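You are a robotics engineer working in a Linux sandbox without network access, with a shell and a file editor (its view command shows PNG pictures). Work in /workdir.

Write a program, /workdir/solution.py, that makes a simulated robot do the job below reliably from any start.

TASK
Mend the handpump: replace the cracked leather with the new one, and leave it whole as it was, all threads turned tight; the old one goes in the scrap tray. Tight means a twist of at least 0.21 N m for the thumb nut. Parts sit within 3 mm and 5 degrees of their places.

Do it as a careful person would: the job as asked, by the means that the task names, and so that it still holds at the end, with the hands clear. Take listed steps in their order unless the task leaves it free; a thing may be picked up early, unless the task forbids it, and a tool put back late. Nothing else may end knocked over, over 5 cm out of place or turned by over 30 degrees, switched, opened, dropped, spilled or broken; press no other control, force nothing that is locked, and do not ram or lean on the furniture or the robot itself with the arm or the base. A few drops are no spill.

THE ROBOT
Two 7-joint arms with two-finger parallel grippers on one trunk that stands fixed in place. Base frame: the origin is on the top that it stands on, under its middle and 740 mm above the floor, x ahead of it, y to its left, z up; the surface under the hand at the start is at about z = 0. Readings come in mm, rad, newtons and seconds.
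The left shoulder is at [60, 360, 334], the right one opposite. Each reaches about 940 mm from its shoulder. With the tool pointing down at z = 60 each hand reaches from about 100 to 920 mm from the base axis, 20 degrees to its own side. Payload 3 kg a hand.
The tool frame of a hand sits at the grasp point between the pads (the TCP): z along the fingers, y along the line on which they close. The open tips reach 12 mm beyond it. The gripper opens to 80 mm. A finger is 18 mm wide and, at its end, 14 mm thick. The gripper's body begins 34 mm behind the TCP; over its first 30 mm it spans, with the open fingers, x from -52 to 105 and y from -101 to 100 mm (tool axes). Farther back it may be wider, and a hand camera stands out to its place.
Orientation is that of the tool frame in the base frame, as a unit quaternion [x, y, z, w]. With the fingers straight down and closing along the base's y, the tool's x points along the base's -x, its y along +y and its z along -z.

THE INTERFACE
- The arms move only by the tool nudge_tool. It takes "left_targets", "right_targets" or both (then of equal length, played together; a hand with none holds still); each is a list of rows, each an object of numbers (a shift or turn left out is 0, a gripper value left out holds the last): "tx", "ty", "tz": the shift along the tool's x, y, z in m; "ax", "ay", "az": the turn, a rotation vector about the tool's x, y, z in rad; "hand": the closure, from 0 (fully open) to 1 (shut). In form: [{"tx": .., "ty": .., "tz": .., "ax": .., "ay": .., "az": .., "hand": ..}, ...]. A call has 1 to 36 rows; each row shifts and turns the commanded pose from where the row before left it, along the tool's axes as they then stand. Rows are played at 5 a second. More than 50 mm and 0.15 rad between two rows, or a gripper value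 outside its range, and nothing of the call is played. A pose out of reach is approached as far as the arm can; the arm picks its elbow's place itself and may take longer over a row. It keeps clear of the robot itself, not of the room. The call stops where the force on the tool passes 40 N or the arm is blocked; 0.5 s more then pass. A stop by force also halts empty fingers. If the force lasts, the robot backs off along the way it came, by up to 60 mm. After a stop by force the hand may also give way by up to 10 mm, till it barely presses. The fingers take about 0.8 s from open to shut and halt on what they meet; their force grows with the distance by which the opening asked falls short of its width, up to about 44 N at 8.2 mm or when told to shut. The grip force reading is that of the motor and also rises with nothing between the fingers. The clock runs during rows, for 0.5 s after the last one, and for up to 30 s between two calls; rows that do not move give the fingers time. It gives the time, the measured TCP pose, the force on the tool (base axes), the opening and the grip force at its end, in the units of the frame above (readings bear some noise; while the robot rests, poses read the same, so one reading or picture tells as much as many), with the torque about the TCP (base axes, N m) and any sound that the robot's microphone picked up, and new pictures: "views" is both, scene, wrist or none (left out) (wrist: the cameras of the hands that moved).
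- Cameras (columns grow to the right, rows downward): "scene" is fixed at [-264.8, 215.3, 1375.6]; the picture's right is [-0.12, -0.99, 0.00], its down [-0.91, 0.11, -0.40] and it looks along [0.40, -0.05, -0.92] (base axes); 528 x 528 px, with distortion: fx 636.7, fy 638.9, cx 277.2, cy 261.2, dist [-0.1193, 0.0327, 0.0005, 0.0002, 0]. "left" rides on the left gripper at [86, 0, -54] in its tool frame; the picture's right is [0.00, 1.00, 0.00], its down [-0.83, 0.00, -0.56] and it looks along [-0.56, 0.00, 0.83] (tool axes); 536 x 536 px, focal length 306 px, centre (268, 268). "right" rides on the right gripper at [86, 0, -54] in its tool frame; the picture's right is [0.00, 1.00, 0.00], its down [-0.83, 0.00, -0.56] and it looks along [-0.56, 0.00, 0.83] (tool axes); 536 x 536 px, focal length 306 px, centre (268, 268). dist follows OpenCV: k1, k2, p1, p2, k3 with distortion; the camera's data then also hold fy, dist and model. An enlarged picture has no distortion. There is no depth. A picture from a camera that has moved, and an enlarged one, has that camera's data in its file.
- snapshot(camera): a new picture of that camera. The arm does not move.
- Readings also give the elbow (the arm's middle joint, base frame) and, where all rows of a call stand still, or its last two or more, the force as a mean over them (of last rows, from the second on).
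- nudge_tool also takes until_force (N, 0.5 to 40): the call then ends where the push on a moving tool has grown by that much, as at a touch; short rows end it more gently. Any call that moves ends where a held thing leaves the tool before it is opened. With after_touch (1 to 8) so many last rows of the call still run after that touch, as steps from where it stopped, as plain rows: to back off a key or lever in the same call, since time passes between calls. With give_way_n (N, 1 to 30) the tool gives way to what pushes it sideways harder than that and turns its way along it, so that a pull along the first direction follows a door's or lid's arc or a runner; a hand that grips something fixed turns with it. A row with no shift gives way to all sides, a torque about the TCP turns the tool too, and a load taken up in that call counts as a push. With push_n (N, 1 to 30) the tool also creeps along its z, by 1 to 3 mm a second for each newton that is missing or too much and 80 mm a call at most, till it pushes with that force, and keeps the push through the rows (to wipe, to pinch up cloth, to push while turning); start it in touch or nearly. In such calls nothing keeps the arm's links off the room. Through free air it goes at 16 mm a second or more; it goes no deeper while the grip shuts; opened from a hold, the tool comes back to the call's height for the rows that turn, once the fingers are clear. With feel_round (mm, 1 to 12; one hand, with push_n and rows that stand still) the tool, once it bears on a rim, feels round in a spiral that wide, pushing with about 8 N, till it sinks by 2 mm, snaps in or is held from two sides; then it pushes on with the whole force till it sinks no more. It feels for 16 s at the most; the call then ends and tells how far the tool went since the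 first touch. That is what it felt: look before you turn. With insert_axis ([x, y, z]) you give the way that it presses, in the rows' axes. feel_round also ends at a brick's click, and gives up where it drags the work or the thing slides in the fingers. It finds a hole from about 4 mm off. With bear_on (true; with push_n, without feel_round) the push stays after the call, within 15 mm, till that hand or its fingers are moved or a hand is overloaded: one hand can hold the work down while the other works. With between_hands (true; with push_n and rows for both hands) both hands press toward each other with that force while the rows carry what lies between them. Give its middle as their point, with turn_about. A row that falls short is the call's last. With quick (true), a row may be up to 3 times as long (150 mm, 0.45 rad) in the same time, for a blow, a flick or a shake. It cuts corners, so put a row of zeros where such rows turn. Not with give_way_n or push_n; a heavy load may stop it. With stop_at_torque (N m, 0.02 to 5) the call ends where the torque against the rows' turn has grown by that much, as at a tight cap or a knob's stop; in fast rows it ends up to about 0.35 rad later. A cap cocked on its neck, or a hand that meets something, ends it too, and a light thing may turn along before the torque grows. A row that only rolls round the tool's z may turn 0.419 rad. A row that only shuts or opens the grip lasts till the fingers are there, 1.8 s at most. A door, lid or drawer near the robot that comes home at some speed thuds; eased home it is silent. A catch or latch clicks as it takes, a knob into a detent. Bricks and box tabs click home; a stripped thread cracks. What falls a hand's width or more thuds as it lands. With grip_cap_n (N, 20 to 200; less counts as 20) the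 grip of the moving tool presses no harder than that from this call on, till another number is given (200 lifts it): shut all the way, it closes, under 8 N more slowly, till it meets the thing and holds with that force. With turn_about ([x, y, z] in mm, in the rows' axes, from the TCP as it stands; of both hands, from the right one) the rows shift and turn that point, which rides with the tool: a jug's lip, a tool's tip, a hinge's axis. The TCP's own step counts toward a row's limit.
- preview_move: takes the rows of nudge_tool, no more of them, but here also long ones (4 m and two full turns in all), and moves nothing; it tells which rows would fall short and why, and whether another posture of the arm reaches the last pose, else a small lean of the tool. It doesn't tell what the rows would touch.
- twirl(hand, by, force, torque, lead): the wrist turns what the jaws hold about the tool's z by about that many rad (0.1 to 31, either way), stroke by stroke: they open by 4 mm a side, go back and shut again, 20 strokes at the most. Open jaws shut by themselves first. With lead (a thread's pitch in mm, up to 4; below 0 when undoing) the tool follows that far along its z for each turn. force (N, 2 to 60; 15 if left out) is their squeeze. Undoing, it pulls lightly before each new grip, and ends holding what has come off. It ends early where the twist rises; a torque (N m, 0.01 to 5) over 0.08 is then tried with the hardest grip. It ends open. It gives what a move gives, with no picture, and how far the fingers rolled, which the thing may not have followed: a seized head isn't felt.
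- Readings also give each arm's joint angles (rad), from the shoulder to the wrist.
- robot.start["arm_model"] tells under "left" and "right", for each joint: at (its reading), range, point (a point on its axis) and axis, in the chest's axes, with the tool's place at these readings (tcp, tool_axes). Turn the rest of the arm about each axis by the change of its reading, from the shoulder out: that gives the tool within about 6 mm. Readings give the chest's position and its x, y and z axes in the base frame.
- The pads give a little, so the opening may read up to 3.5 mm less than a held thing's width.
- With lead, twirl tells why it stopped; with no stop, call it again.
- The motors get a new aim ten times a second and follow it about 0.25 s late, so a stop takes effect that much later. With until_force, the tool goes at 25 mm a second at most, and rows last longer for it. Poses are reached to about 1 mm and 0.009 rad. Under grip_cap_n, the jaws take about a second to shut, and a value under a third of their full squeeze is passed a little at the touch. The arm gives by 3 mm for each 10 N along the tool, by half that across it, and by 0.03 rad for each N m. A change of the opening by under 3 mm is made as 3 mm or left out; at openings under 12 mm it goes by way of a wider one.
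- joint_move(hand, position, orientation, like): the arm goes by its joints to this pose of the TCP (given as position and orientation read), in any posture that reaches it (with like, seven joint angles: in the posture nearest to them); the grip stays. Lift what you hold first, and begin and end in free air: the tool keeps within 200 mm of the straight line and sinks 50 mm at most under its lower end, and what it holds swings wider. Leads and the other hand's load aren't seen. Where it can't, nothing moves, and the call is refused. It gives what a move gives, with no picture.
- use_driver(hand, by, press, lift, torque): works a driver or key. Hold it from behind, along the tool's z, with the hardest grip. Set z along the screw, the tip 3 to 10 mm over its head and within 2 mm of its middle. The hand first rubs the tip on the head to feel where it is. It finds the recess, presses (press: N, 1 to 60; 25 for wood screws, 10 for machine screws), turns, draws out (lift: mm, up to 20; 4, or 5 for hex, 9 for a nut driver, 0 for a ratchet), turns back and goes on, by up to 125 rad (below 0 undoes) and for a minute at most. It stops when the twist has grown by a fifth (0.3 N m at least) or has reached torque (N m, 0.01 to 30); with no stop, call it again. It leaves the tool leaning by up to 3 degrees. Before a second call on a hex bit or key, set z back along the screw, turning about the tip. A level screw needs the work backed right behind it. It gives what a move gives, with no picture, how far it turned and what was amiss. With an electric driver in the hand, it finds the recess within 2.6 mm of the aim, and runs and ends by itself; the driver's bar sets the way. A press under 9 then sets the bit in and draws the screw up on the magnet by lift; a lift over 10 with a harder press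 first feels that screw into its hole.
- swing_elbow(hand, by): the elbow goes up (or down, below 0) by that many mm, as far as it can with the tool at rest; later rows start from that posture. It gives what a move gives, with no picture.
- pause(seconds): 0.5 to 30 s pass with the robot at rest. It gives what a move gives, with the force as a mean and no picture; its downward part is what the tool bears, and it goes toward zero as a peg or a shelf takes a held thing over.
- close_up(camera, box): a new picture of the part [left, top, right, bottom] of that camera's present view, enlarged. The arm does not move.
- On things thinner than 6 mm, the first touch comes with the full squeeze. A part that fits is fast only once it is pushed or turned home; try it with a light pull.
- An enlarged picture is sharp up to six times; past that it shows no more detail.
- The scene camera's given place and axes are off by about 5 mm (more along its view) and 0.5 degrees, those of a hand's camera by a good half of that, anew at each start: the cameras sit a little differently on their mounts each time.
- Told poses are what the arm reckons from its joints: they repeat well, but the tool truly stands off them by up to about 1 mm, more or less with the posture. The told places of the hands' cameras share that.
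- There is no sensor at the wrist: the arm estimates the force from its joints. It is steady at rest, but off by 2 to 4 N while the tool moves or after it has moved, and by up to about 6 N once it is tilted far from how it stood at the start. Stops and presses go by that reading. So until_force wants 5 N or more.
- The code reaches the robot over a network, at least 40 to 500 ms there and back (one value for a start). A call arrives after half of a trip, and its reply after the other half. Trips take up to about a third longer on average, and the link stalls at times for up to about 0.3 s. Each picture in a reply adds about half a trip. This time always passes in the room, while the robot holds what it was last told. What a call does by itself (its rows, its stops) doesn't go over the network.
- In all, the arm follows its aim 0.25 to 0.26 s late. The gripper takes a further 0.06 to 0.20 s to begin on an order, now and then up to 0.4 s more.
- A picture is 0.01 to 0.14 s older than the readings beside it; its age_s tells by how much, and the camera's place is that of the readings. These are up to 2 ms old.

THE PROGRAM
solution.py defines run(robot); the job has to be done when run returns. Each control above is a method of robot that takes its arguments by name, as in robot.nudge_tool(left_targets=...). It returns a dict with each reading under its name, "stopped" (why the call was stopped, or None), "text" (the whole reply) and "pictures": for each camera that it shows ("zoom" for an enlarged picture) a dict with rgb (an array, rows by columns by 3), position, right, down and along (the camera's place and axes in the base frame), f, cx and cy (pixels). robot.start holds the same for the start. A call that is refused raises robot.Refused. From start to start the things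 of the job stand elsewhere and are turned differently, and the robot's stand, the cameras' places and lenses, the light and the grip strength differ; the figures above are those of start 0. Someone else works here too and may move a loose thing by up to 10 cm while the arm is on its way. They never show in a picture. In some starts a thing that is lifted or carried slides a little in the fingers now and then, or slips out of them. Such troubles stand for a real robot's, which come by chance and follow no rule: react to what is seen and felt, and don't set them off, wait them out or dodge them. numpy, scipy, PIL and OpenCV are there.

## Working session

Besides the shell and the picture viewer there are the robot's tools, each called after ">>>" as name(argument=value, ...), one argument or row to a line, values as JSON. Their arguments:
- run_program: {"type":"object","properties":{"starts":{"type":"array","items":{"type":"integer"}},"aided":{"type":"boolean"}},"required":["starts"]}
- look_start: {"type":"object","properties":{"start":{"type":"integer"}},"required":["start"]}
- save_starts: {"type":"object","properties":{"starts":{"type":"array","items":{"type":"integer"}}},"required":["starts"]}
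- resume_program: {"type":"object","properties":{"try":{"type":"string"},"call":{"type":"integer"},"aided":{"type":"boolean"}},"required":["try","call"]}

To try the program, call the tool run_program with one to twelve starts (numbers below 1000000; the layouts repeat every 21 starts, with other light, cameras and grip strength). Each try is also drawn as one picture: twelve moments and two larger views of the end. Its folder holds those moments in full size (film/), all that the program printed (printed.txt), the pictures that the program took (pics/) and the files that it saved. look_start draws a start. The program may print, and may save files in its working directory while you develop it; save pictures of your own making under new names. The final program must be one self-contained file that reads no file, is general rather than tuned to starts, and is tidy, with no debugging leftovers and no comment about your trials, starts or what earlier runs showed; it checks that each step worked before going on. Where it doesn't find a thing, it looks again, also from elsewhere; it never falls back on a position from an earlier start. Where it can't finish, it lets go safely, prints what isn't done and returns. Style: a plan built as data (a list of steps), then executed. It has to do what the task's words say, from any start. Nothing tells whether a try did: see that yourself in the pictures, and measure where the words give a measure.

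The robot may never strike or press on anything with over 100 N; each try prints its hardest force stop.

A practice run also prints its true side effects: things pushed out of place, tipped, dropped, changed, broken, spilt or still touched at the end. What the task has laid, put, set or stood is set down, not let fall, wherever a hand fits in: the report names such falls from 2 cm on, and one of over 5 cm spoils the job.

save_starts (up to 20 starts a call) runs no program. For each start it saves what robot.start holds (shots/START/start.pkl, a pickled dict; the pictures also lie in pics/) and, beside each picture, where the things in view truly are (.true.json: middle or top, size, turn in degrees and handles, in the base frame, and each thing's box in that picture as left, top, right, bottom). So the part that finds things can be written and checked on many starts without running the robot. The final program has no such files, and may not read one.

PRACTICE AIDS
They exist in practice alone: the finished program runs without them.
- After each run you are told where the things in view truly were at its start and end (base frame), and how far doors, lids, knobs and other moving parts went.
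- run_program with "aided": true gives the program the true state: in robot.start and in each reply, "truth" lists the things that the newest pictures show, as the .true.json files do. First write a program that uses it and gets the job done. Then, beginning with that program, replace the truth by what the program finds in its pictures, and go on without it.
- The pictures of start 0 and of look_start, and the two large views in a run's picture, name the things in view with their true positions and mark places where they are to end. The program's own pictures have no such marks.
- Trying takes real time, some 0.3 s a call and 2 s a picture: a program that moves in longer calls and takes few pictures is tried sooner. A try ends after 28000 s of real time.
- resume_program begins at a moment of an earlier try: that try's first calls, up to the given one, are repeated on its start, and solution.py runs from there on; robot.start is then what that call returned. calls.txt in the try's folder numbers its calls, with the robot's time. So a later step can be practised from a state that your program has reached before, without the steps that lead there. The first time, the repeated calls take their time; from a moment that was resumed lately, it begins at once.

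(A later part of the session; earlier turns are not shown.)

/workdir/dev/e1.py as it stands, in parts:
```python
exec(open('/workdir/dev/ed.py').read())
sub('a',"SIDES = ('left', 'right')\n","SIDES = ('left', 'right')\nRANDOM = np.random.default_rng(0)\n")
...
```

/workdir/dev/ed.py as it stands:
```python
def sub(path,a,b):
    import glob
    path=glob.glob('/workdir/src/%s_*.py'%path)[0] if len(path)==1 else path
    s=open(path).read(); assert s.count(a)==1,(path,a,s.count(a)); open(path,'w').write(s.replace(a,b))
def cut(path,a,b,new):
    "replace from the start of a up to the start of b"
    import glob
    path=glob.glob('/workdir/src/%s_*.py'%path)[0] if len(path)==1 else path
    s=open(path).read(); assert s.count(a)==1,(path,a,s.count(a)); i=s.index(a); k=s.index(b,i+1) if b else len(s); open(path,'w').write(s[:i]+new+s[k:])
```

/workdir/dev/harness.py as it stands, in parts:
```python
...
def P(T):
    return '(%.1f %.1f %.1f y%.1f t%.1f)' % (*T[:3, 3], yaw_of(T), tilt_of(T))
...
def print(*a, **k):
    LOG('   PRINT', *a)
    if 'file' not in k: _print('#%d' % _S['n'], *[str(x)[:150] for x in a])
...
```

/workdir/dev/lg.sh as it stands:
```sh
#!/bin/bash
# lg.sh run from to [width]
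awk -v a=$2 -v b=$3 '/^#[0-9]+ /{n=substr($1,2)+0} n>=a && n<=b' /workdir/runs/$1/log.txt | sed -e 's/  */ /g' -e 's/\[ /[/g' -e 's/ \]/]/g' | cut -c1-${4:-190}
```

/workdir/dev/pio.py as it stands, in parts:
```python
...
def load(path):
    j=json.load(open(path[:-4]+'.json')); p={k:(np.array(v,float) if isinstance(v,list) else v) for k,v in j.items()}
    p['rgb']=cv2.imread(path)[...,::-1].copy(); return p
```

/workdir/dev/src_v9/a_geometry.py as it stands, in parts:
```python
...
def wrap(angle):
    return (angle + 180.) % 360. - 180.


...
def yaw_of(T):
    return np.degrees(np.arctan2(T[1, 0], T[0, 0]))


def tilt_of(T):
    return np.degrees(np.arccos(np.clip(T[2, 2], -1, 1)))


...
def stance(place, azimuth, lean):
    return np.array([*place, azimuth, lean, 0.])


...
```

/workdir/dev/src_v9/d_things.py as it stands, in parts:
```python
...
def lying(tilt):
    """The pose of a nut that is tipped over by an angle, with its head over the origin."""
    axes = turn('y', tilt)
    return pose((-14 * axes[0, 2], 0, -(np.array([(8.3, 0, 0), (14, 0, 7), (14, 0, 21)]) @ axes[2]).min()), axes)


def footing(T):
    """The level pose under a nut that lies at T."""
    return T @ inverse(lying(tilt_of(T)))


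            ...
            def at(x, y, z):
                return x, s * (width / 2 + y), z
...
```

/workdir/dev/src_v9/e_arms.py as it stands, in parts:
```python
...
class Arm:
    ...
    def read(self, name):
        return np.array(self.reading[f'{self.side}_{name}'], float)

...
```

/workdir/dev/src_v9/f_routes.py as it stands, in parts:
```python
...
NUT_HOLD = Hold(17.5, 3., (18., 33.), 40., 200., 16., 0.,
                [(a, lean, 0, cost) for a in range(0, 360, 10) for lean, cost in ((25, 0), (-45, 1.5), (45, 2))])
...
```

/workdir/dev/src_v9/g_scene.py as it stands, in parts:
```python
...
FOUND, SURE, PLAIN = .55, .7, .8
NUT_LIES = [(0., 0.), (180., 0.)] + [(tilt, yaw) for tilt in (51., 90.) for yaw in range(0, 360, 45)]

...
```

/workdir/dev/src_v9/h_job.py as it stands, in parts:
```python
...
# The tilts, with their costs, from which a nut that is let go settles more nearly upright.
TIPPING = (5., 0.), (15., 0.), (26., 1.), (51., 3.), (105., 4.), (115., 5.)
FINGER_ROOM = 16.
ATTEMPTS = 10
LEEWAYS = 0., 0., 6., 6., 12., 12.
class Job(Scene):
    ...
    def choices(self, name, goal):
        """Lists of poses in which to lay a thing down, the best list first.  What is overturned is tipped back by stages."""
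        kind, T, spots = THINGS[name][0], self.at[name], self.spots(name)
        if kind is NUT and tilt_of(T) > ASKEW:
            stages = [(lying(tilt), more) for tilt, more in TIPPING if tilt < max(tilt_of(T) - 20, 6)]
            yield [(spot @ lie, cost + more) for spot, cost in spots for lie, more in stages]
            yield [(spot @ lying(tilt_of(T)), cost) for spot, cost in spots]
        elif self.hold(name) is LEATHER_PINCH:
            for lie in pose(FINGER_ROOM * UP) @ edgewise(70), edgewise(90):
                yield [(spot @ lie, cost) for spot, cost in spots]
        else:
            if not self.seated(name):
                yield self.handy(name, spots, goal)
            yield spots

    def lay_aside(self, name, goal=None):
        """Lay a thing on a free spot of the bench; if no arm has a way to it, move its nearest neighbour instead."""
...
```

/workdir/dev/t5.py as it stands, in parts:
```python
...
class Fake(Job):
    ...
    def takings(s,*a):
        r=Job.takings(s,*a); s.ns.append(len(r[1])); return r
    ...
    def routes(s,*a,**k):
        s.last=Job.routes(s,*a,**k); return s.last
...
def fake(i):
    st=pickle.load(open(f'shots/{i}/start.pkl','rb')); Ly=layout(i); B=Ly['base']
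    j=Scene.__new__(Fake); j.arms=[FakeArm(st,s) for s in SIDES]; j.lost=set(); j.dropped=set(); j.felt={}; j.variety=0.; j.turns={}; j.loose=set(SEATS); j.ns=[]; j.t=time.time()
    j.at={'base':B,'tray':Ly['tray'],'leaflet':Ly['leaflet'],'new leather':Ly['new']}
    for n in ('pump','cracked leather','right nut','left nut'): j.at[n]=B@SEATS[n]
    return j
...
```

```bash
cd /workdir && mkdir -p dev/keep/039 && for s in 137 138 141; do cp -r runs/039_start$s dev/keep/039/; done; sh dev/lg.sh 039_start138 755 1116 230 | grep -v "^ *fit" | grep -v "joint [lr]\|close [lr] tNone $\|still_there\|examine . \(tray\|leaf\|crack\)\|snaps . tNone $\|arrive\|previ" | cut -c1-190 | head -120
```

```text
 > start_route right nut (185.8 -32.1 86.5 y-90.2 t0.0) . True -> left [2.5s]
 > examine . right nut (269.7 -151.4 -0.0 y-90.0 t0.0) 1.4 -> (270.3 -150.3 -0.0 y-90.0 t0.0) share 0.86 n 63 [0.1s]
#757 nudge l t1973.5 r1 [270.4 -173.7 66.9 -90.04 25.16 -0.16] e[0.08 -0.13 -0.42] lag-0.04 F[0.9 -0.3 -1.2] Tz0.19 w39.8 g0 
#758 nudge l t1976.6 r11 [270.3 -150.2 17.7 -90.05 25.08 -0.24] e[-0.02 0.13 0.23] lag-0.05 F[-0.7 -1.3 -0.7] Tz0.08 w39.8 g0 
 > reach_for left right nut (269.7 -151.4 -0.0 y-90.0 t0.0) [269.72 -151.44 17.5 -90. 25. -0.] -> (7.6 0.0 16.0 y-0.1 t154.9) [0.1s]
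#759 nudge l t1978.3 r2 [270.3 -150.4 18. -90.05 25.08 -0.24] e[-0.02 -0.07 0.53] lag-0.05 F[-0.5 -1.3 -0.4] Tz0.08 w26.4 g33 
#760 nudge l t1980.5 r6 [270. -150.4 34. -90.05 25.08 -0.24] e[-0.32 -0.11 0.52] lag-0.05 F[-0.5 -2.8 -1.8] Tz-0.20 w26.4 g34 
#761 nudge l t1982.0 r2 [269.7 -151.2 50.5 -90.02 25.08 -0.08] e[-0.02 0.28 0.03] lag-0.02 F[0.6 -2.5 -2.] Tz-0.17 w26.4 g34 
#762 nudge l t1984.6 r12 [189.5 -71.1 132.3 -90.13 24.91 -0.22] e[3.69 -38.96 12.34] lag0.10 F[0.7 0.5 -0.2] Tz0.04 w0.0 g27 ['heard: thud', 'stopped in row 9 (left hand): the held thing lef
 !! deliver left right nut End[269.72 -151.44 17.5 -90. 25. -0.] End[185.83 -32.12 104. -90.23 25. 0.] -> the left arm stopped: stopped in row 9 (left hand): the held thing left the tool; th
 PRINT put the right nut on: the left arm stopped: stopped in row 9 (left hand): the held thing left the tool; the commanded pose is now the measured one
#763 pause None t1987.0 
#764 nudge l t1988.8 r2 [189.5 -70.9 132.2 -90.13 24.91 -0.22] e[0. 0.2 -0.1] lag0.00 F[1.4 0.5 -0.4] Tz0.16 w40.0 g0 
#765 nudge l t1991.3 r8 [189.8 -100. 196. -90.13 24.91 -0.22] e[0.61 0.58 0.21] lag0.00 F[1. -0.3 -1.3] Tz-0.12 w40.0 g0 
=== step 12 () after call 765
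#772 snaps l tNone thumb n[181 -85 13] y-78 t90 
 > examine . right nut (-95.2 17.5 96.0 y0.0 t0.0) -> (-84.7 3.4 102.5 y135.7 t51.0) share 0.56 n 15 [1.7s]
 > examine . right nut (188.5 -43.9 80.0 y-0.0 t0.0) -> (176.8 -53.1 94.0 y33.1 t90.0) share 0.54 n 38 [1.2s]
 > examine . right nut (186.5 -92.4 0.0 y0.0 t0.0) -> (171.3 -95.6 14.0 y-150.8 t90.0) share 0.62 n 44 [1.4s]
 > examine . right nut (219.5 230.9 4.0 y0.0 t0.0) -> (229.1 234.0 18.0 y3.8 t90.0) share 0.41 n 21 [1.8s]
 > examine . right nut (207.6 4.6 24.0 y0.0 t0.0) -> (204.4 -9.1 38.0 y-95.5 t90.0) share 0.59 n 27 [1.4s]
 > seek right nut . . -> True [10.3s]
=== step 12 ('right nut',) after call 785
 > start_route right nut (171.3 -95.6 14.0 y-150.8 t90.0) . False -> None [2.7s]
#790 nudge l t2038.0 r1 [299.6 360.1 682. -179.88 -4.01 -0.11] e[-0.11 0.07 0.45] lag0.12 F[0.4 -0.7 -1.7] Tz-0.30 w40.0 g0 
 > start_route right nut (171.3 -95.6 14.0 y-150.8 t90.0) . False -> left [1.4s]
 > examine . right nut (171.3 -95.6 14.0 y-150.8 t90.0) 1.4 -> (191.2 -83.7 14.0 y-124.3 t90.0) share 0.65 n 51 [1.2s]
 !! reach_for left right nut (171.3 -95.6 14.0 y-150.8 t90.0) [181.47 -92.9 16. 284.8 25. 0.] -> the right nut lies otherwise than it seemed
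 PRINT put the right nut on: the right nut lies otherwise than it seemed
 > examine . right nut (191.2 -83.7 14.0 y-124.3 t90.0) -> (176.1 -80.0 14.0 y-54.0 t90.0) share 0.62 n 48 [1.0s]
=== step 12 ('right nut',) after call 807
 > start_route right nut (176.1 -80.0 14.0 y-54.0 t90.0) . False -> None [2.7s]
#811 nudge l t2082.2 r1 [299.6 360. 681.8 179.88 -3.9 0.11] e[-0.11 -0.03 0.25] lag-0.11 F[-0.7 -0.7 -2.9] Tz-0.13 w40.0 g0 
 > start_route right nut (176.1 -80.0 14.0 y-54.0 t90.0) . False -> left [5.2s]
 > examine . right nut (176.1 -80.0 14.0 y-54.0 t90.0) 1.4 -> (191.0 -83.6 14.0 y-158.5 t90.0) share 0.76 n 60 [1.3s]
 !! reach_for left right nut (176.1 -80.0 14.0 y-54.0 t90.0) [184.57 -91.14 17.5 277.07 25. 0.] -> the right nut lies otherwise than it seemed
 PRINT put the right nut on: the right nut lies otherwise than it seemed
 > examine . right nut (191.0 -83.6 14.0 y-158.5 t90.0) -> (191.3 -84.9 14.0 y-139.8 t90.0) share 0.69 n 49 [1.0s]
=== step 12 ('right nut',) after call 828
 > start_route right nut (191.3 -84.9 14.0 y-139.8 t90.0) . False -> None [2.2s]
#832 nudge l t2120.8 r1 [299.6 360.2 681.4 -179.88 -4.01 -0.11] e[-0.11 0.17 -0.15] lag0.12 F[2. -2.6 -0.6] Tz-0.20 w40.0 g0 
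 > start_route right nut (191.3 -84.9 14.0 y-139.8 t90.0) . False -> left [1.0s]
 > examine . right nut (191.3 -84.9 14.0 y-139.8 t90.0) 1.4 -> (191.1 -83.7 14.0 y2.8 t90.0) share 0.77 n 59 [1.6s]
#839 nudge l t2134.2 r1 [176.4 -109.3 67.8 -93.26 24.99 -0.11] e[0.17 0.48 0.49] lag-0.25 F[0. -0.7 -1.2] Tz0.20 w40.0 g0 
#840 nudge l t2137.3 r11 [177. -86.8 17.7 -93.18 25.01 -0.12] e[-0.45 -0.23 0.24] lag-0.17 F[0.2 0.3 -0.9] Tz0.25 w40.0 g0 
 > reach_for left right nut (191.3 -84.9 14.0 y-139.8 t90.0) [177.63 -87.92 17.5 -92.6 25. 0.] -> (-2.0 -13.9 5.0 y0.3 t96.5) [1.6s]
#841 nudge l t2139.2 r2 [177.2 -86.7 17.6 -93.18 25.01 -0.12] e[-0.25 -0.13 0.14] lag-0.17 F[0.3 0.5 -1.] Tz0.27 w21.0 g34 
#842 nudge l t2141.4 r6 [177.8 -86.7 33.2 -93.18 25.01 -0.12] e[0.34 -0.17 -0.28] lag-0.17 F[-0.3 -2.6 -2.4] Tz-0.38 w21.0 g34 
#843 nudge l t2142.6 r1 [177.8 -87.5 33.2 -92.67 25.01 -0.07] e[0.22 0.38 -0.32] lag-0.07 F[-0.2 -2. -2.1] Tz-0.01 w21.0 g34 
#844 nudge l t2146.0 r12 [269.8 -210.6 50.4 -75.17 25. -0.29] e[-0.16 -0.57 -0.04] lag-0.17 F[0.9 -2.2 -2.5] Tz0.15 w20.8 g34 
#845 close l tNone thumb n[270 -209 46] y-76 t90 
 > see_held left right nut (-2.0 -13.9 5.0 y0.3 t96.5) . -> (-2.0 -13.9 5.0 y0.3 t96.5) abs (282.3 -203.2 46.7 y12.6 t90.2) [0.1s]
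#846 nudge l t2148.0 r1 [269.6 -210.4 50.3 -75.17 25. -0.29] e[-0.03 -0.06 -0.37] lag0.01 F[0.9 -2.2 -2.4] Tz0.12 w20.8 g34 
#847 nudge l t2152.8 r21 [269.8 -210.6 17.5 -75.17 25. -0.29] e[0.18 -0.26 7.77] lag0.01 F[-0.6 -0.1 0.6] Tz0.08 w20.8 g34 ['stopped in row 20 (left hand): the force on the tool changed by a
 > set_down left right nut End[270. -210. 17.5 -75. 25. 0.] -> None [0.0s]
 > deliver left right nut End[177.63 -87.92 17.5 -92.6 25. 0.] End[270. -210. 17.5 -75. 25. 0.] -> None [0.2s]
#848 nudge l t2154.4 r2 [269.8 -210.6 17.5 -75.17 25. -0.29] e[0.13 -0.25 0.] lag0.01 F[-0.6 -0.2 0.2] Tz0.06 w39.9 g0 
#849 nudge l t2157.0 r8 [277.2 -239. 81.5 -75.17 25. -0.29] e[0.1 -0. 0.56] lag0.01 F[-0.8 -0.7 -1.] Tz-0.06 w39.9 g0 
=== step 12 () after call 849
#857 snaps l tNone thumb n[269 -209 13] y-76 t90 
 > examine . right nut (278.7 -207.1 14.0 y26.1 t90.0) -> (277.3 -204.0 14.0 y37.1 t90.0) share 0.86 n 131 [2.2s]
 > examine . right nut (-94.8 -112.6 0.0 y0.0 t0.0) -> (-94.8 -112.6 0.0 y0.0 t0.0) share 0.00 n 0 [1.2s]
 > examine . right nut (-126.8 -144.3 0.0 y-0.0 t0.0) -> (-109.5 -143.2 14.0 y-3.1 t90.0) share 0.67 n 8 [1.0s]
 > examine . right nut (231.6 145.9 0.0 y-0.0 t0.0) -> (236.9 133.4 6.5 y87.8 t51.0) share 0.38 n 14 [1.8s]
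 > seek right nut . . -> True [9.2s]
=== step 12 ('right nut',) after call 868
#872 nudge l t2199.0 r1 [299.9 360.2 681.6 -179.88 -4.01 -0.11] e[0.19 0.17 0.05] lag0.12 F[1. -0.8 -1.3] Tz-0.16 w39.9 g0 
 > start_route right nut (277.3 -204.0 14.0 y37.1 t90.0) . False -> left [2.9s]
 > examine . right nut (277.3 -204.0 14.0 y37.1 t90.0) 1.4 -> (279.5 -206.4 14.0 y23.5 t90.0) share 0.88 n 66 [1.3s]
#880 nudge l t2211.7 r1 [277. -207.2 71.9 -165.55 -12.04 -0.09] e[-0.05 -0.11 0.64] lag-0.03 F[1. -4.3 -1.3] Tz-0.45 w39.9 g0 
#881 nudge l t2214.8 r11 [266.2 -210.5 17.4 -165.57 -12.03 0.02] e[0.22 -0.55 -0.06] lag-0.04 F[-0.4 -1.3 -1.5] Tz-0.13 w39.9 g0 
 > reach_for left right nut (277.3 -204.0 14.0 y37.1 t90.0) [263.65 -207.19 17.5 -166.62 -12. 0.] -> (-14.3 0.6 0.4 y-179.9 t78.0) [1.3s]
#882 nudge l t2216.7 r2 [266.3 -210.4 17.5 -165.55 -12.04 -0.09] e[0.32 -0.45 0.04] lag-0.03 F[-0.4 -1.3 -1.7] Tz-0.13 w26.8 g33 
#883 nudge l t2218.8 r6 [266.1 -210.1 33.4 -165.55 -12.04 -0.09] e[0.09 -0.16 -0.1] lag-0.03 F[0.6 -1.6 -4.8] Tz-0.40 w26.8 g34 
#884 nudge l t2220.1 r1 [264. -207.2 33.6 -166.6 -12.03 -0.09] e[0.39 -0.05 0.06] lag0.02 F[0.4 -1.8 -3.4] Tz-0.40 w26.8 g34 
#885 nudge l t2224.6 r18 [271.4 -298.4 51. -119.76 -50.95 -0.02] e[0.33 -0.31 -0.] lag0.24 F[1. -0.6 -3.3] Tz-0.43 w26.8 g34 
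#886 close l tNone thumb n[271 -298 46] y-5 t51 
 > see_held left right nut (-14.3 0.6 0.4 y-179.9 t78.0) . -> (-15.0 0.0 0.8 y-179.9 t78.0) abs (275.8 -290.7 38.9 y-119.7 t51.1) [0.1s]
#887 nudge l t2226.6 r1 [271.2 -298.3 52. -119.8 -50.9 0.07] e[0.17 -0.14 0.42] lag0.24 F[1.8 -1.2 -4.3] Tz-0.58 w26.8 g34 
#888 nudge l t2231.6 r21 [270.5 -297.8 19.1 -119.8 -50.9 0.07] e[-0.51 0.41 8.47] lag0.24 F[0.6 0.8 -4.1] Tz-0.28 w26.8 g34 ['stopped in row 20 (left hand): the force on the tool changed by 
 > set_down left right nut End[271.1 -298.09 18.01 -120. -51. -0.] -> None [0.0s]
 > deliver left right nut End[263.65 -207.19 17.5 -166.62 -12. 0.] End[271.1 -298.09 18.01 -120. -51. -0.] -> None [0.2s]
#889 nudge l t2233.2 r2 [270.5 -297.8 19. -119.8 -50.9 0.07] e[-0.53 0.4 -0.1] lag0.24 F[0.7 0.4 -4.6] Tz-0.26 w39.9 g0 
#890 nudge l t2235.7 r8 [298.3 -251.1 62.9 -119.8 -50.9 0.07] e[0.03 -0.01 -0.23] lag0.24 F[0.6 -0.8 -4.1] Tz-0.37 w39.9 g0 
=== step 12 () after call 890
#899 snaps l tNone thumb n[265 -308 13] y-30 t90 
 > examine . right nut (262.9 -308.4 0.0 y0.0 t0.0) -> (269.4 -299.7 14.0 y51.2 t90.0) share 0.78 n 122 [2.1s]
 > examine . right nut (-87.0 -106.1 0.0 y0.0 t0.0) -> (-100.3 -119.0 14.0 y42.7 t90.0) share 0.69 n 9 [1.2s]
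 > examine . right nut (-118.1 -137.7 0.0 y0.0 t0.0) -> (-127.2 -146.8 14.0 y-72.0 t90.0) share 0.69 n 9 [1.3s]
 > examine . right nut (309.7 183.9 4.0 y0.0 t0.0) -> (309.5 180.6 4.0 y-0.0 t0.0) share 0.41 n 19 [1.7s]
 > seek right nut . . -> True [9.0s]
=== step 12 ('right nut',) after call 910
#914 nudge l t2279.7 r1 [300.1 360. 681.5 -179.88 -4.01 -0.11] e[0.39 -0.03 -0.05] lag0.12 F[1.1 -1.5 -0.9] Tz-0.23 w39.9 g0 
 > start_route right nut (269.4 -299.7 14.0 y51.2 t90.0) . False -> left [4.2s]
 > examine . right nut (269.4 -299.7 14.0 y51.2 t90.0) 1.4 -> (270.0 -299.0 14.0 y46.5 t90.0) share 0.88 n 67 [1.4s]
#923 nudge l t2297.1 r1 [269. -301. 71.1 -120.01 -11.94 -0.] e[0.25 0.32 -0.23] lag-0.02 F[0.2 -2.7 -1.5] Tz-0.18 w39.9 g0 
#924 nudge l t2300.3 r11 [263. -311.5 17.6 -119.99 -11.9 -0.16] e[-0.03 -0.27 0.07] lag-0.00 F[1.4 -0.6 -0.8] Tz-0.03 w39.9 g0 
 > reach_for left right nut (269.4 -299.7 14.0 y51.2 t90.0) [262.44 -311.84 17.5 -120.01 -12. 0.] -> (-14.7 0.2 0.6 y179.2 t78.1) [1.4s]
#925 nudge l t2301.9 r2 [262.9 -311.4 17.5 -119.99 -11.9 -0.16] e[-0.13 -0.17 -0.03] lag-0.00 F[1.1 -0.7 -0.8] Tz-0.02 w26.8 g34 
#926 nudge l t2304.2 r6 [263.4 -311.4 33.5 -119.99 -11.9 -0.16] e[0.36 -0.19 0.03] lag-0.00 F[2.5 -2.3 -2.3] Tz-0.60 w26.8 g34 
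#927 nudge l t2305.4 r1 [263.2 -311.4 33.2 -119.99 -11.9 -0.16] e[0.73 0.41 -0.34] lag0.02 F[2.3 -2.4 -2.2] Tz-0.60 w26.8 g34 
#928 nudge l t2310.2 r19 [299.9 -418.2 51. -90.11 -50.85 0.04] e[-0.1 -0.35 0.01] lag-0.11 F[0. -0.5 -3.6] Tz-0.16 w26.8 g34 
#929 close l tNone thumb n[300 -418 46] y24 t51 
 > see_held left right nut (-14.7 0.2 0.6 y179.2 t78.1) . -> (-15.1 -0.0 0.6 y179.2 t78.1) abs (299.9 -409.1 39.0 y-90.4 t51.0) [0.1s]
#930 nudge l t2312.2 r1 [300. -418.1 51.2 -90.11 -50.85 0.04] e[-0. 0.05 -0.32] lag-0.20 F[0.2 -0.4 -3.6] Tz-0.17 w26.8 g34 
#931 nudge l t2317.2 r21 [300.2 -418.1 18.8 -90.11 -50.85 0.04] e[0.2 0.09 8.29] lag-0.20 F[0.8 0.4 -1.3] Tz-0.39 w26.8 g34 ['stopped in row 20 (left hand): the force on the tool changed by 
 > set_down left right nut End[300. -417.8 18.01 -90. -51. 0.] -> None [0.0s]
 > deliver left right nut End[262.44 -311.84 17.5 -120.01 -12. 0.] End[300. -417.8 18.01 -90. -51. 0.] -> None [0.2s]
#932 nudge l t2318.8 r2 [300.2 -418.1 18.8 -90.07 -50.92 -0.03] e[0.23 0.08 0.] lag-0.17 F[0.9 -0.1 -1.9] Tz-0.40 w39.9 g0 
#933 nudge l t2321.4 r8 [300.2 -363.5 62.9 -90.07 -50.92 -0.03] e[0.43 0.36 -0.05] lag-0.17 F[-0.2 -1.1 -3.5] Tz-0.45 w39.9 g0 
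=== step 12 () after call 933
#943 snaps l tNone thumb n[301 -430 13] y0 t90 
 > examine . right nut (300.3 -430.0 0.0 y0.0 t0.0) -> (301.1 -420.3 14.0 y90.3 t90.0) share 0.85 n 125 [2.0s]
 > examine . right nut (-86.6 -105.0 0.0 y0.0 t0.0) -> (-86.6 -105.0 0.0 y0.0 t0.0) share 0.00 n 0 [1.1s]
 > examine . right nut (225.2 184.3 4.0 y0.0 t0.0) -> (211.7 187.7 18.0 y0.4 t90.0) share 0.55 n 26 [1.7s]
 > seek right nut . . -> True [7.8s]
=== step 12 ('right nut',) after call 952
#956 nudge l t2370.8 r1 [299.6 359.9 681.3 -179.89 -4.01 0.12] e[-0.11 -0.13 -0.25] lag0.11 F[-0.5 -1.4 -3.3] Tz-0.22 w39.9 g0 
 > start_route right nut (301.1 -420.3 14.0 y90.3 t90.0) . False -> left [8.4s]
 > examine . right nut (301.1 -420.3 14.0 y90.3 t90.0) 1.4 -> (300.7 -419.5 14.0 y90.6 t90.0) share 0.95 n 72 [1.5s]
```

```bash
cd /workdir && sh dev/lg.sh 039_start138 952 1116 230 | grep "nudge.*w2[0-9]\.\|snaps.*thumb\|close.*thumb\|start_route\|PRINT\|deliver" | cut -c1-150 | grep -v "^#.*nudge" | head -40
```

```text
 > start_route right nut (301.1 -420.3 14.0 y90.3 t90.0) . False -> left [8.4s]
#970 close l tNone thumb n[300 -62 46] y-155 t48 
 > deliver left right nut End[301.17 -434.32 17.5 -89.66 -12. 0.] End[300. -62.2 18.01 90. -51. 0.] -> None [0.2s]
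#981 snaps l tNone thumb n[301 -50 13] y-180 t90 
 > start_route right nut (300.8 -61.4 14.0 y-89.5 t90.0) . False -> None [15.0s]
 > start_route right nut (300.8 -61.4 14.0 y-89.5 t90.0) . False -> left [2.8s]
#1013 close l tNone thumb n[273 -211 46] y-120 t90 
 > deliver left right nut End[300.88 -47.38 17.5 89.65 -38. 0.] End[270. -210. 17.5 150. -38. -0.] -> None [0.2s]
#1024 snaps l tNone thumb n[274 -211 13] y-120 t90 
 > start_route right nut (283.5 -217.3 14.0 y-28.9 t90.0) . False -> left [2.1s]
#1054 close l tNone thumb n[273 -329 46] y-66 t51 
 > deliver left right nut End[271.33 -210.33 17.5 150.18 0. 0.] End[272.2 -330. 18.01 180. -39. -0.] -> None [0.1s]
#1066 snaps l tNone thumb n[261 -331 13] y-90 t90 
 > start_route right nut (270.8 -327.1 14.0 y-0.2 t90.0) . False -> left [2.1s]
#1094 close l tNone thumb n[301 -418 45] y-6 t51 
 > deliver left right nut End[256.84 -327. 17.5 179.7 -12. 0.] End[301.1 -418.09 18.01 240. -51. -0.] -> None [0.2s]
#1105 snaps l tNone thumb n[295 -429 13] y-30 t90 
 PRINT Not done: put the right nut on; turn the right nut tight; see that the cracked leather is still in the tray
```

```bash
cd /workdir; grep -ho "thumb n\[[-0-9 .]* \(9\|1[0-9]\)\] y[-0-9.]* t[0-9.]*" runs/*/log.txt dev/keep/*/*/log.txt 2>/dev/null | awk '{print $4, $NF}' | sort | uniq -c | sort -rn | head -20
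```

```text
    284 11] t0
     32 13] t90
      4 11] t180
```

```bash
cd /workdir && cat dev/drop.py; ls runs | tr '\n' ' ' | cut -c1-1500; ls dev/keep/*
```

```text
DROPS = {'pump': [6, 9], 'new leather': [8], 'cracked leather': [7]}
_deliver = Job.deliver
def deliver(self, arm, name, source, goal):
    if _S.get('step') in DROPS.get(name, []):
        DROPS[name].remove(_S['step'])
        rng = np.random.default_rng(int(abs(arm.pose[:3, 3].sum() + arm.joints.sum()) * 1e4))
        way = [source.lifted, source.over, source.via, goal.over]
        passed = [s for leg in range(1, len(way)) for s in between(way[leg - 1], way[leg], 18., 6.)]
        arm.go(passed[:1 + int(len(passed) * rng.random() ** 1.3)] + [min(arm.width + 14, 80)], step=18.1, swing=6.1)
        arm.go([0., 0.])
        raise Trouble('TEST DROP of the ' + name)
    return _deliver(self, arm, name, source, goal)
Job.deliver = deliver
003_start14 003_start16 004_start14 005_start0 006_start0 007_start0 008_start1 008_start13 008_start15 008_start16 008_start17 008_start18 008_start19 008_start2 008_start3 008_start5 008_start6 008_start9 009_start4 010_start0 010_start1 010_start4 011_start0 011_start1 011_start4 011_start9 012_start0 013_start1 014_start0 014_start1 014_start2 014_start3 014_start4 014_start9 015_start9 016_start1 017_start1 018_start1 019_start1 020_start9 021_start4 022_start4 023_start0 023_start1 023_start13 023_start15 023_start16 023_start17 023_start18 023_start19 023_start2 023_start5 023_start6 023_start9 024_start0 024_start2 024_start4 024_start9 025_start16 025_start4 026_start0 026_start1 026_start14 026_start15 026_start16 026_start17 026_start19 026_start20 026_start3 026_start5 026_start6 026_start9 027_start5 028_start49 028_start50 028_start52 028_start53 029_start52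 030_start52 031_start52 032_start60 032_start61 032_start62 032_start63 032_start64 032_start65 032_start66 032_start67 032_start68 032_start69 032_start77 032_start79 033_start80 033_start81 033_start82 033_start83 033_start84 033_start85 033_start86 033_start87 033_start88 033_start89 033_start90 033_start91 034_start84 035_start106 035_start107 035_start108 035_start110 035_start111 035_start112 035_start116 035_start118 035_start119 035_start120 035_start121 035_start122 036_start119 037_start107 038_start123 038_start124 038_start125 038_start126 038_start127 038_start128 038_start129 038_start130 038_s
dev/keep/616_left.json
dev/keep/616_left.png
dev/keep/617_zoom.json
dev/keep/617_zoom.png

dev/keep/008_start1:
calls.txt
film
film.png
log.pkl
pics
printed.txt
solution.py

dev/keep/008_start13:
calls.txt
film
film.png
log.pkl
pics
printed.txt
solution.py

dev/keep/008_start15:
calls.txt
film
film.png
log.pkl
pics
printed.txt
solution.py

dev/keep/008_start16:
calls.txt
film
film.png
log.pkl
pics
printed.txt
solution.py

dev/keep/008_start17:
calls.txt
film
film.png
log.pkl
pics
printed.txt
solution.py

dev/keep/008_start18:
calls.txt
film
film.png
log.pkl
pics
printed.txt
solution.py

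dev/keep/008_start19:
calls.txt
film
film.png
log.pkl
pics
printed.txt
solution.py

dev/keep/008_start2:
calls.txt
film
film.png
log.pkl
pics
printed.txt
solution.py

dev/keep/008_start3:
calls.txt
film
film.png
log.pkl
pics
printed.txt
solution.py

dev/keep/008_start5:
calls.txt
film
film.png
log.pkl
pics
printed.txt
solution.py

dev/keep/008_start6:
calls.txt
film
film.png
log.pkl
pics
printed.txt
solution.py

dev/keep/008_start9:
calls.txt
film
film.png
log.pkl
pics
printed.txt
solution.py

dev/keep/009_start4:
calls.txt
film
film.png
pics
printed.txt
solution.py

dev/keep/014_start0:
looks.pkl
pics

dev/keep/014_start1:
looks.pkl
pics

dev/keep/014_start2:
looks.pkl
pics

dev/keep/014_start3:
looks.pkl
pics

dev/keep/014_start4:
looks.pkl
pics

dev/keep/014_start9:
looks.pkl
pics

dev/keep/023:
023_start0
023_start1
023_start13
023_start15
023_start16
023_start17
023_start18
023_start19
023_start2
023_start5
023_start6
023_start9

dev/keep/032:
032_start60
032_start61
032_start62
032_start63
032_start64
032_start65
032_start66
032_start67
032_start68
032_start69
032_start77
032_start79

dev/keep/033:
033_start80
033_start81
033_start82
033_start83
033_start84
033_start85
033_start86
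033_start87
033_start88
033_start89
033_start90
033_start91

dev/keep/035:
035_start106
035_start116
035_start119
035_start122

dev/keep/038:
038_start123
038_start124
038_start130

dev/keep/039:
039_start137
039_start138
039_start141
```

```bash
cd /workdir && grep -c "thumb n\[[-0-9 .]* 1[0-9]\] y[-0-9.]* t\(90\|180\)" runs/*/log.txt | grep -v ":0"; for r in $(grep -l "thumb n\[[-0-9 .]* 1[0-9]\] y[-0-9.]* t\(90\|180\)" runs/*/log.txt | grep -v 039_start138); do echo == $r; grep -o "^#[0-9]* \|thumb n\[[-0-9 .]*\] y[-0-9.]* t[0-9.]*" $r | awk '/^#/{n=$1;next}{print n,$0}' | awk '{t=substr($NF,2)+0; if (t>8 || p>8) printf "%s z%s %s; ", $1,$5,$NF; p=t}'; echo; done | cut -c1-900
```

```text
runs/032_start63/log.txt:1
runs/033_start80/log.txt:1
runs/033_start81/log.txt:1
runs/033_start85/log.txt:1
runs/033_start91/log.txt:1
runs/035_start119/log.txt:3
runs/038_start123/log.txt:2
runs/039_start138/log.txt:8
== runs/032_start63/log.txt
#240 z13] t90; 
== runs/033_start80/log.txt
#601 z13] t90; 
== runs/033_start81/log.txt
#131 z13] t90; #160 z44] t26; #172 z11] t0; 
== runs/033_start85/log.txt
#905 z11] t180; 
== runs/033_start91/log.txt
#266 z13] t90; 
== runs/035_start119/log.txt
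#637 z13] t90; #701 z47] t90; #712 z13] t90; #781 z46] t51; #791 z13] t90; #826 z45] t26; #837 z11] t0; 
== runs/038_start123/log.txt
#427 z11] t180; #467 z49] t115; #480 z13] t90; #518 z44] t15; #529 z11] t0; 
```

```bash
cd /workdir && cat dev/t55.py | head -50; ls dev/keep/039/039_start138/*.pkl
```

```text
__name__='x'; exec(open('/workdir/dev/t54.py').read())
for i in map(int,sys.argv[1:]):
    j,views,name,t=setup(i); j.seek(name,[Eye(v) for v in views],views); print(i,name,P(j.at[name])); j.t=time.time()
    try:
        for k in range(2):
            {'cracked leather':j.scrap,'new leather':j.put_on,'pump':j.put_on}[name](name); print('   ->',P(j.at[name]),j.ends[0].grip.round(),j.ends[1].grip.round())
            if j.at[name][2,3]<5 and tilt_of(j.at[name])<4 or 60<tilt_of(j.at[name])<130 or j.seated(name): break
    except Trouble as e: print(e)
dev/keep/039/039_start138/looks.pkl
dev/keep/039/039_start138/state_0_8.pkl
dev/keep/039/039_start138/state_10_597.pkl
dev/keep/039/039_start138/state_11_634.pkl
dev/keep/039/039_start138/state_12_1017.pkl
dev/keep/039/039_start138/state_12_1037.pkl
dev/keep/039/039_start138/state_12_1058.pkl
dev/keep/039/039_start138/state_12_1075.pkl
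dev/keep/039/039_start138/state_12_1098.pkl
dev/keep/039/039_start138/state_12_745.pkl
dev/keep/039/039_start138/state_12_765.pkl
dev/keep/039/039_start138/state_12_785.pkl
dev/keep/039/039_start138/state_12_807.pkl
dev/keep/039/039_start138/state_12_828.pkl
dev/keep/039/039_start138/state_12_849.pkl
dev/keep/039/039_start138/state_12_868.pkl
dev/keep/039/039_start138/state_12_890.pkl
dev/keep/039/039_start138/state_12_910.pkl
dev/keep/039/039_start138/state_12_933.pkl
dev/keep/039/039_start138/state_12_952.pkl
dev/keep/039/039_start138/state_12_974.pkl
dev/keep/039/039_start138/state_12_996.pkl
dev/keep/039/039_start138/state_1_43.pkl
dev/keep/039/039_start138/state_2_96.pkl
dev/keep/039/039_start138/state_3_100.pkl
dev/keep/039/039_start138/state_4_133.pkl
dev/keep/039/039_start138/state_5_189.pkl
dev/keep/039/039_start138/state_6_225.pkl
dev/keep/039/039_start138/state_7_256.pkl
dev/keep/039/039_start138/state_8_298.pkl
dev/keep/039/039_start138/state_8_319.pkl
dev/keep/039/039_start138/state_8_347.pkl
dev/keep/039/039_start138/state_8_383.pkl
dev/keep/039/039_start138/state_8_393.pkl
dev/keep/039/039_start138/state_8_411.pkl
dev/keep/039/039_start138/state_8_525.pkl
dev/keep/039/039_start138/state_9_563.pkl
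```

```bash
cd /workdir && cat dev/t54.py | head -40; cat dev/t5.py | head -40
```

```text
__name__='x'; exec(open('/workdir/dev/t34.py').read())
def rview(run,n):
    L=looks(run); d=L[n]; best_=None
    fs=sorted(glob.glob(f'{run}/pics/*.png')); k=list(L).index(n)-len(L)
    for kk in sorted(range(-len(fs),0),key=lambda x:abs(x-k)):
        p=load(fs[kk])
        if abs(p['f']-306)<25 and np.linalg.norm(np.array(p['position'])-(d['pose']@d['mount'])[:3,3])<15: break
    v=View(p,d['pose']@d['mount'],placed(d['pose'],hand_solids(d['width']))); v.rgb=p['rgb']; v.d=d; return v
D=pickle.load(open('dev/drops.pkl','rb'))
class Eye:
    def __init__(s,v): s.v=v
    def look(s,*a): return s.v
def setup(i):
    run,name,n,t=D[i]; views=[rview(run,n),rview(run,n+1)]; j=fake(0); j.at=dict(views[0].d['at']); j.lost={name}; j.dropped={name}
    return j,views,name,t
if sys.argv[0].endswith('t54.py'):
  ims=[]
  for i in map(int,sys.argv[1:]):
    j,views,name,t=setup(i); t0=time.time(); out=[]; ex=j.examine
    j.examine=lambda *a:(out.append(ex(*a)) or out[-1])
    ok=j.seek(name,[Eye(v) for v in views],views); T=j.at[name]; c=apply(T,(0,11,82) if name=='pump' else (0,0,11))
    print(i,name[:7],ok,'err',(c-t['centre']).round(),'tilt %.0f/%s'%(tilt_of(T),t.get('tilt')),[(round(f.share,2),f.evidence,int(tilt_of(f.pose))) for f in out],'%.0fs'%(time.time()-t0),flush=True)
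exec(open('/workdir/dev/rep.py').read())
import os; SEED=int(os.environ.get('SEED',0)); RANDOM=np.random.default_rng(SEED)
class FakeArm:
    def __init__(s,st,side): s.side=side; s.chain=Chain(st,side); s.joints=PARKED.copy(); s.width=80.; s.shunned=[]
    dislike=Arm.dislike
class Fake(Job):
    def rest(s,p): pass
    def undo(s,name): s.loose.add(name)
    def takings(s,*a):
        r=Job.takings(s,*a); s.ns.append(len(r[1])); return r
    def arrive(s,arm,name,first,last,way):
        op=THINGS[name][1].opening
        try: s.paths=len(s.room(arm,op,name).path(last,PARKED)),len(s.room(arm,op).path(PARKED,first))
        except Trouble: s.ns.append('NOPATH'); return False
        return True
    def routes(s,*a,**k):
        s.last=Job.routes(s,*a,**k); return s.last
    def carry(s,name,*a,**k):
        ok=Job.carry(s,name,*a,**k)
        if not ok: print(name,'NO ROUTE',s.ns); s.ns=[]
        return ok
    def pick_up(s,*a): pass
    def let_go(s): pass
    def deliver(s,arm,name,a,b):
        c=s.last[arm is s.arms[1]][0].cost
        print('%-9s'%name[:9],arm.side[0],'c%.1f'%c,s.ns,a.grip[[0,1,3,4]].round(),b.grip[[0,1,3,4]].round(),'via' if np.abs((a.over+b.over)/2-a.via).max()>1 else '','path',*s.paths,'t %.0f'%(time.time()-s.t),flush=True)
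        s.at[name]=b.pose; s.ns=[]; s.t=time.time(); s.dropped.discard(name)
def fake(i):
    st=pickle.load(open(f'shots/{i}/start.pkl','rb')); Ly=layout(i); B=Ly['base']
    j=Scene.__new__(Fake); j.arms=[FakeArm(st,s) for s in SIDES]; j.lost=set(); j.dropped=set(); j.felt={}; j.variety=0.; j.turns={}; j.loose=set(SEATS); j.ns=[]; j.t=time.time()
    j.at={'base':B,'tray':Ly['tray'],'leaflet':Ly['leaflet'],'new leather':Ly['new']}
    for n in ('pump','cracked leather','right nut','left nut'): j.at[n]=B@SEATS[n]
    return j
def do(j,step):
    for k in range(5):
        if step.check(j,*step.things): return
        try: step.action(j,*step.things)
        except Trouble as e: print(e)
    print('FAILED',step.title)
if __name__=='__main__':
```

```bash
cd /workdir && cat > dev/t57.py <<'EOF'
__name__='x'; exec(open('/workdir/dev/t5.py').read())
def from_state(path,lay):
    j=fake(lay); st=pickle.load(open(path,'rb')); j.__dict__.update(st['job']); j.lost=set()
    for a,d in zip(j.arms,st['arms']): a.shunned=d['shunned']
    return j
if sys.argv[0].endswith('t57.py'):
  name='right nut'
  for n in (868,910,952,1037,1075):
    j=from_state(f'dev/keep/039/039_start138/state_12_{n}.pkl',138%21); T=j.at[name]; print(n,P(T))
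    spots=j.spots(name)
    for arm in j.arms:
        room,tk=j.takings(arm,name,NUT_HOLD,T,0.)
        print('  ',arm.side,len(tk),sorted({(int(round(wrap(t.grip.stance[3]-yaw_of(footing(T))))),int(t.grip.stance[4])) for t in tk if abs(wrap(2*(t.grip.stance[3]-yaw_of(footing(T)))))<2}))
    fars=[(s@lying(t),c+m) for s,c in spots for t,m in TIPPING[:3]]
    t0=time.time(); R=j.routes(name,T,fars)
    print('  ',[(round(r[0].cost,1),r[0].near.grip[3:5].round(),r[0].far.grip.round()) if r else None for r in R],'%.1fs'%(time.time()-t0))
EOF
OMP_NUM_THREADS=1 python3 dev/t57.py
```

```text
868 (277.3 -204.0 14.0 y37.1 t90.0)
   left 367 [(-180, -12), (-180, 0), (-180, 12), (-180, 25), (0, -38), (0, -25), (0, -12), (0, 0)]
   right 109 [(-180, 25), (0, -38), (0, -25)]
   [(np.float64(6.7), array([-167.,   12.]), array([ 242., -417.,   18., -120.,  -52.,   -0.])), None] 1.9s
910 (269.4 -299.7 14.0 y51.2 t90.0)
   left 253 [(-180, 0), (-180, 12), (-180, 25), (0, -50), (0, -38), (0, -25)]
   right 75 [(0, -50), (0, -38)]
   [None, None] 1.9s
952 (301.1 -420.3 14.0 y90.3 t90.0)
   left 40 [(-180, 25), (0, -50), (0, -38), (0, -25)]
   right 56 []
   [None, None] 1.2s
1037 (283.5 -217.3 14.0 y-28.9 t90.0)
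   left 373 [(-180, -12), (-180, 0), (-180, 12), (-180, 25), (0, -38), (0, -25), (0, -12), (0, 0), (0, 12)]
   right 130 [(-180, -25), (0, -38), (0, -25)]
   [(np.float64(4.7), array([150.,  25.]), array([ 270., -327.,   18.,  270.,  -39.,   -0.])), None] 1.8s
1075 (270.8 -327.1 14.0 y-0.2 t90.0)
   left 263 [(-180, 0), (-180, 12), (-180, 25), (0, -38), (0, -25), (0, -12)]
   right 59 [(0, -38)]
   [None, None] 1.7s
```

```bash
cd /workdir && cat > /tmp/e2.py <<'EOF'
exec(open('dev/ed.py').read())
sub('h', "TIPPING = (5., 0.), (15., 0.), (26., 1.), (51., 3.), (105., 4.), (115., 5.)", "TIPPING = (5., 0.), (15., 0.), (26., 1.), (105., 4.), (115., 5.)")
sub('h', "ATTEMPTS = 10", "ATTEMPTS = 16")
sub('h', """            yield [(spot @ lie, cost + more) for spot, cost in spots for lie, more in stages]
            yield [(spot @ lying(tilt_of(T)), cost) for spot, cost in spots]
""", """            tipped = [(spot @ lie, cost + more) for spot, cost in spots for lie, more in stages]
            shifted_only = [(spot @ lying(tilt_of(T)), cost) for spot, cost in spots]
            yield tipped
            yield [far for far in shifted_only[:150:7] if any(self.routes(name, far[0], tipped))]
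            yield shifted_only
""")
sub('g', "NUT_LIES = [(0., 0.), (180., 0.)] + [(tilt, yaw) for tilt in (51., 90.) for yaw in range(0, 360, 45)]", "NUT_LIES = [(0., 0.), (180., 0.)] + [(90., yaw) for yaw in range(0, 360, 30)]")
EOF
python3 /tmp/e2.py && cat > dev/t58.py <<'EOF'
__name__='x'; sys_argv=None; exec(open('/workdir/dev/t57.py').read())
name='right nut'
for n in (868,910,952,1037,1075):
    j=from_state(f'dev/keep/039/039_start138/state_12_{n}.pkl',138%21); print(n,P(j.at[name]))
    for k in range(4):
        j.lay_aside(name); print('   ->',P(j.at[name]))
        if tilt_of(j.at[name])<30: break
EOF
OMP_NUM_THREADS=1 python3 dev/t58.py
```

```text
868 (277.3 -204.0 14.0 y37.1 t90.0)
right nut l c5.1 [367, 107, 361, 99, 385, 117] [ 264. -207. -167.   12.] [ 242. -327. -120.  -52.]  path 3 3 t 7
   -> (243.1 -324.7 3.6 y-120.0 t26.0)
910 (269.4 -299.7 14.0 y51.2 t90.0)
right nut NO ROUTE [267, 71, 271, 71, 261, 74, 274, 74, 271, 73, 268, 77]
right nut l c1.9 [379, 131, 368, 130, 159, 69, 171, 63, 353, 54, 355, 56, 72, 59, 114, 49, 134, 46, 44, 32, 62, 30, 74, 60, 365, 101, 361, 112, 357, 125, 344, 125, 321, 53, 312, 58, 357, 136, 151, 80, 143, 89, 337, 103, 261, 76] [ 262. -312.   60.   12.] [ 270. -210.  -60.   12.]  path 4 3 t 61
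   -> (277.0 -222.1 14.0 y-60.0 t90.0)
right nut l c4.4 [389, 115] [ 270. -210.  120.   12.] [ 302. -387.  240.  -52.]  path 4 3 t 3
   -> (303.1 -384.7 3.6 y-120.0 t26.0)
952 (301.1 -420.3 14.0 y90.3 t90.0)
right nut NO ROUTE [31, 56, 40, 46, 52, 59, 47, 66, 53, 55, 52, 55]
right nut l c3.5 [248, 73, 273, 72, 277, 77, 293, 80, 312, 71, 330, 79, 362, 98, 287, 74, 304, 70, 361, 125, 383, 115, 325, 82, 381, 74, 338, 59, 355, 96, 361, 94, 318, 62, 315, 62, 187, 39, 386, 97, 342, 103, 303, 63, 41, 59] [ 301. -434.   90.   25.] [ 270. -270.  -90.   25.]  path 4 3 t 63
   -> (270.0 -284.0 14.0 y-90.0 t90.0)
right nut l c3.7 [332, 78] [ 270. -270.   90.   25.] [ 273. -212.  150.  -39.] via path 4 3 t 2
   -> (275.3 -213.1 3.6 y150.0 t26.0)
1037 (283.5 -217.3 14.0 y-28.9 t90.0)
right nut l c4.5 [371, 129] [ 271. -210.  150.   12.] [ 302. -297.  240.  -52.]  path 4 3 t 3
   -> (303.1 -294.7 3.6 y-120.0 t26.0)
1075 (270.8 -327.1 14.0 y-0.2 t90.0)
right nut NO ROUTE [244, 62, 248, 63, 248, 58, 236, 62, 231, 63, 199, 68]
right nut r c1.3 [383, 104, 348, 105, 71, 64, 90, 57, 53, 40, 57, 42, 363, 116, 356, 65, 338, 65, 81, 58, 99, 58, 314, 60, 361, 118, 387, 121, 154, 84, 143, 75, 373, 105, 375, 117, 35, 99, 100, 51, 95, 38, 58, 32, 266, 63] [ 257. -327.  180.  -38.] [ 270. -240.  150.  -38.]  path 3 4 t 57
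   -> (282.1 -247.0 14.0 y-30.0 t90.0)
right nut l c5.0 [360, 102] [ 270. -240.  150.   12.] [ 242. -327.  240.  -52.]  path 3 4 t 2
   -> (243.1 -324.7 3.6 y-120.0 t26.0)
```

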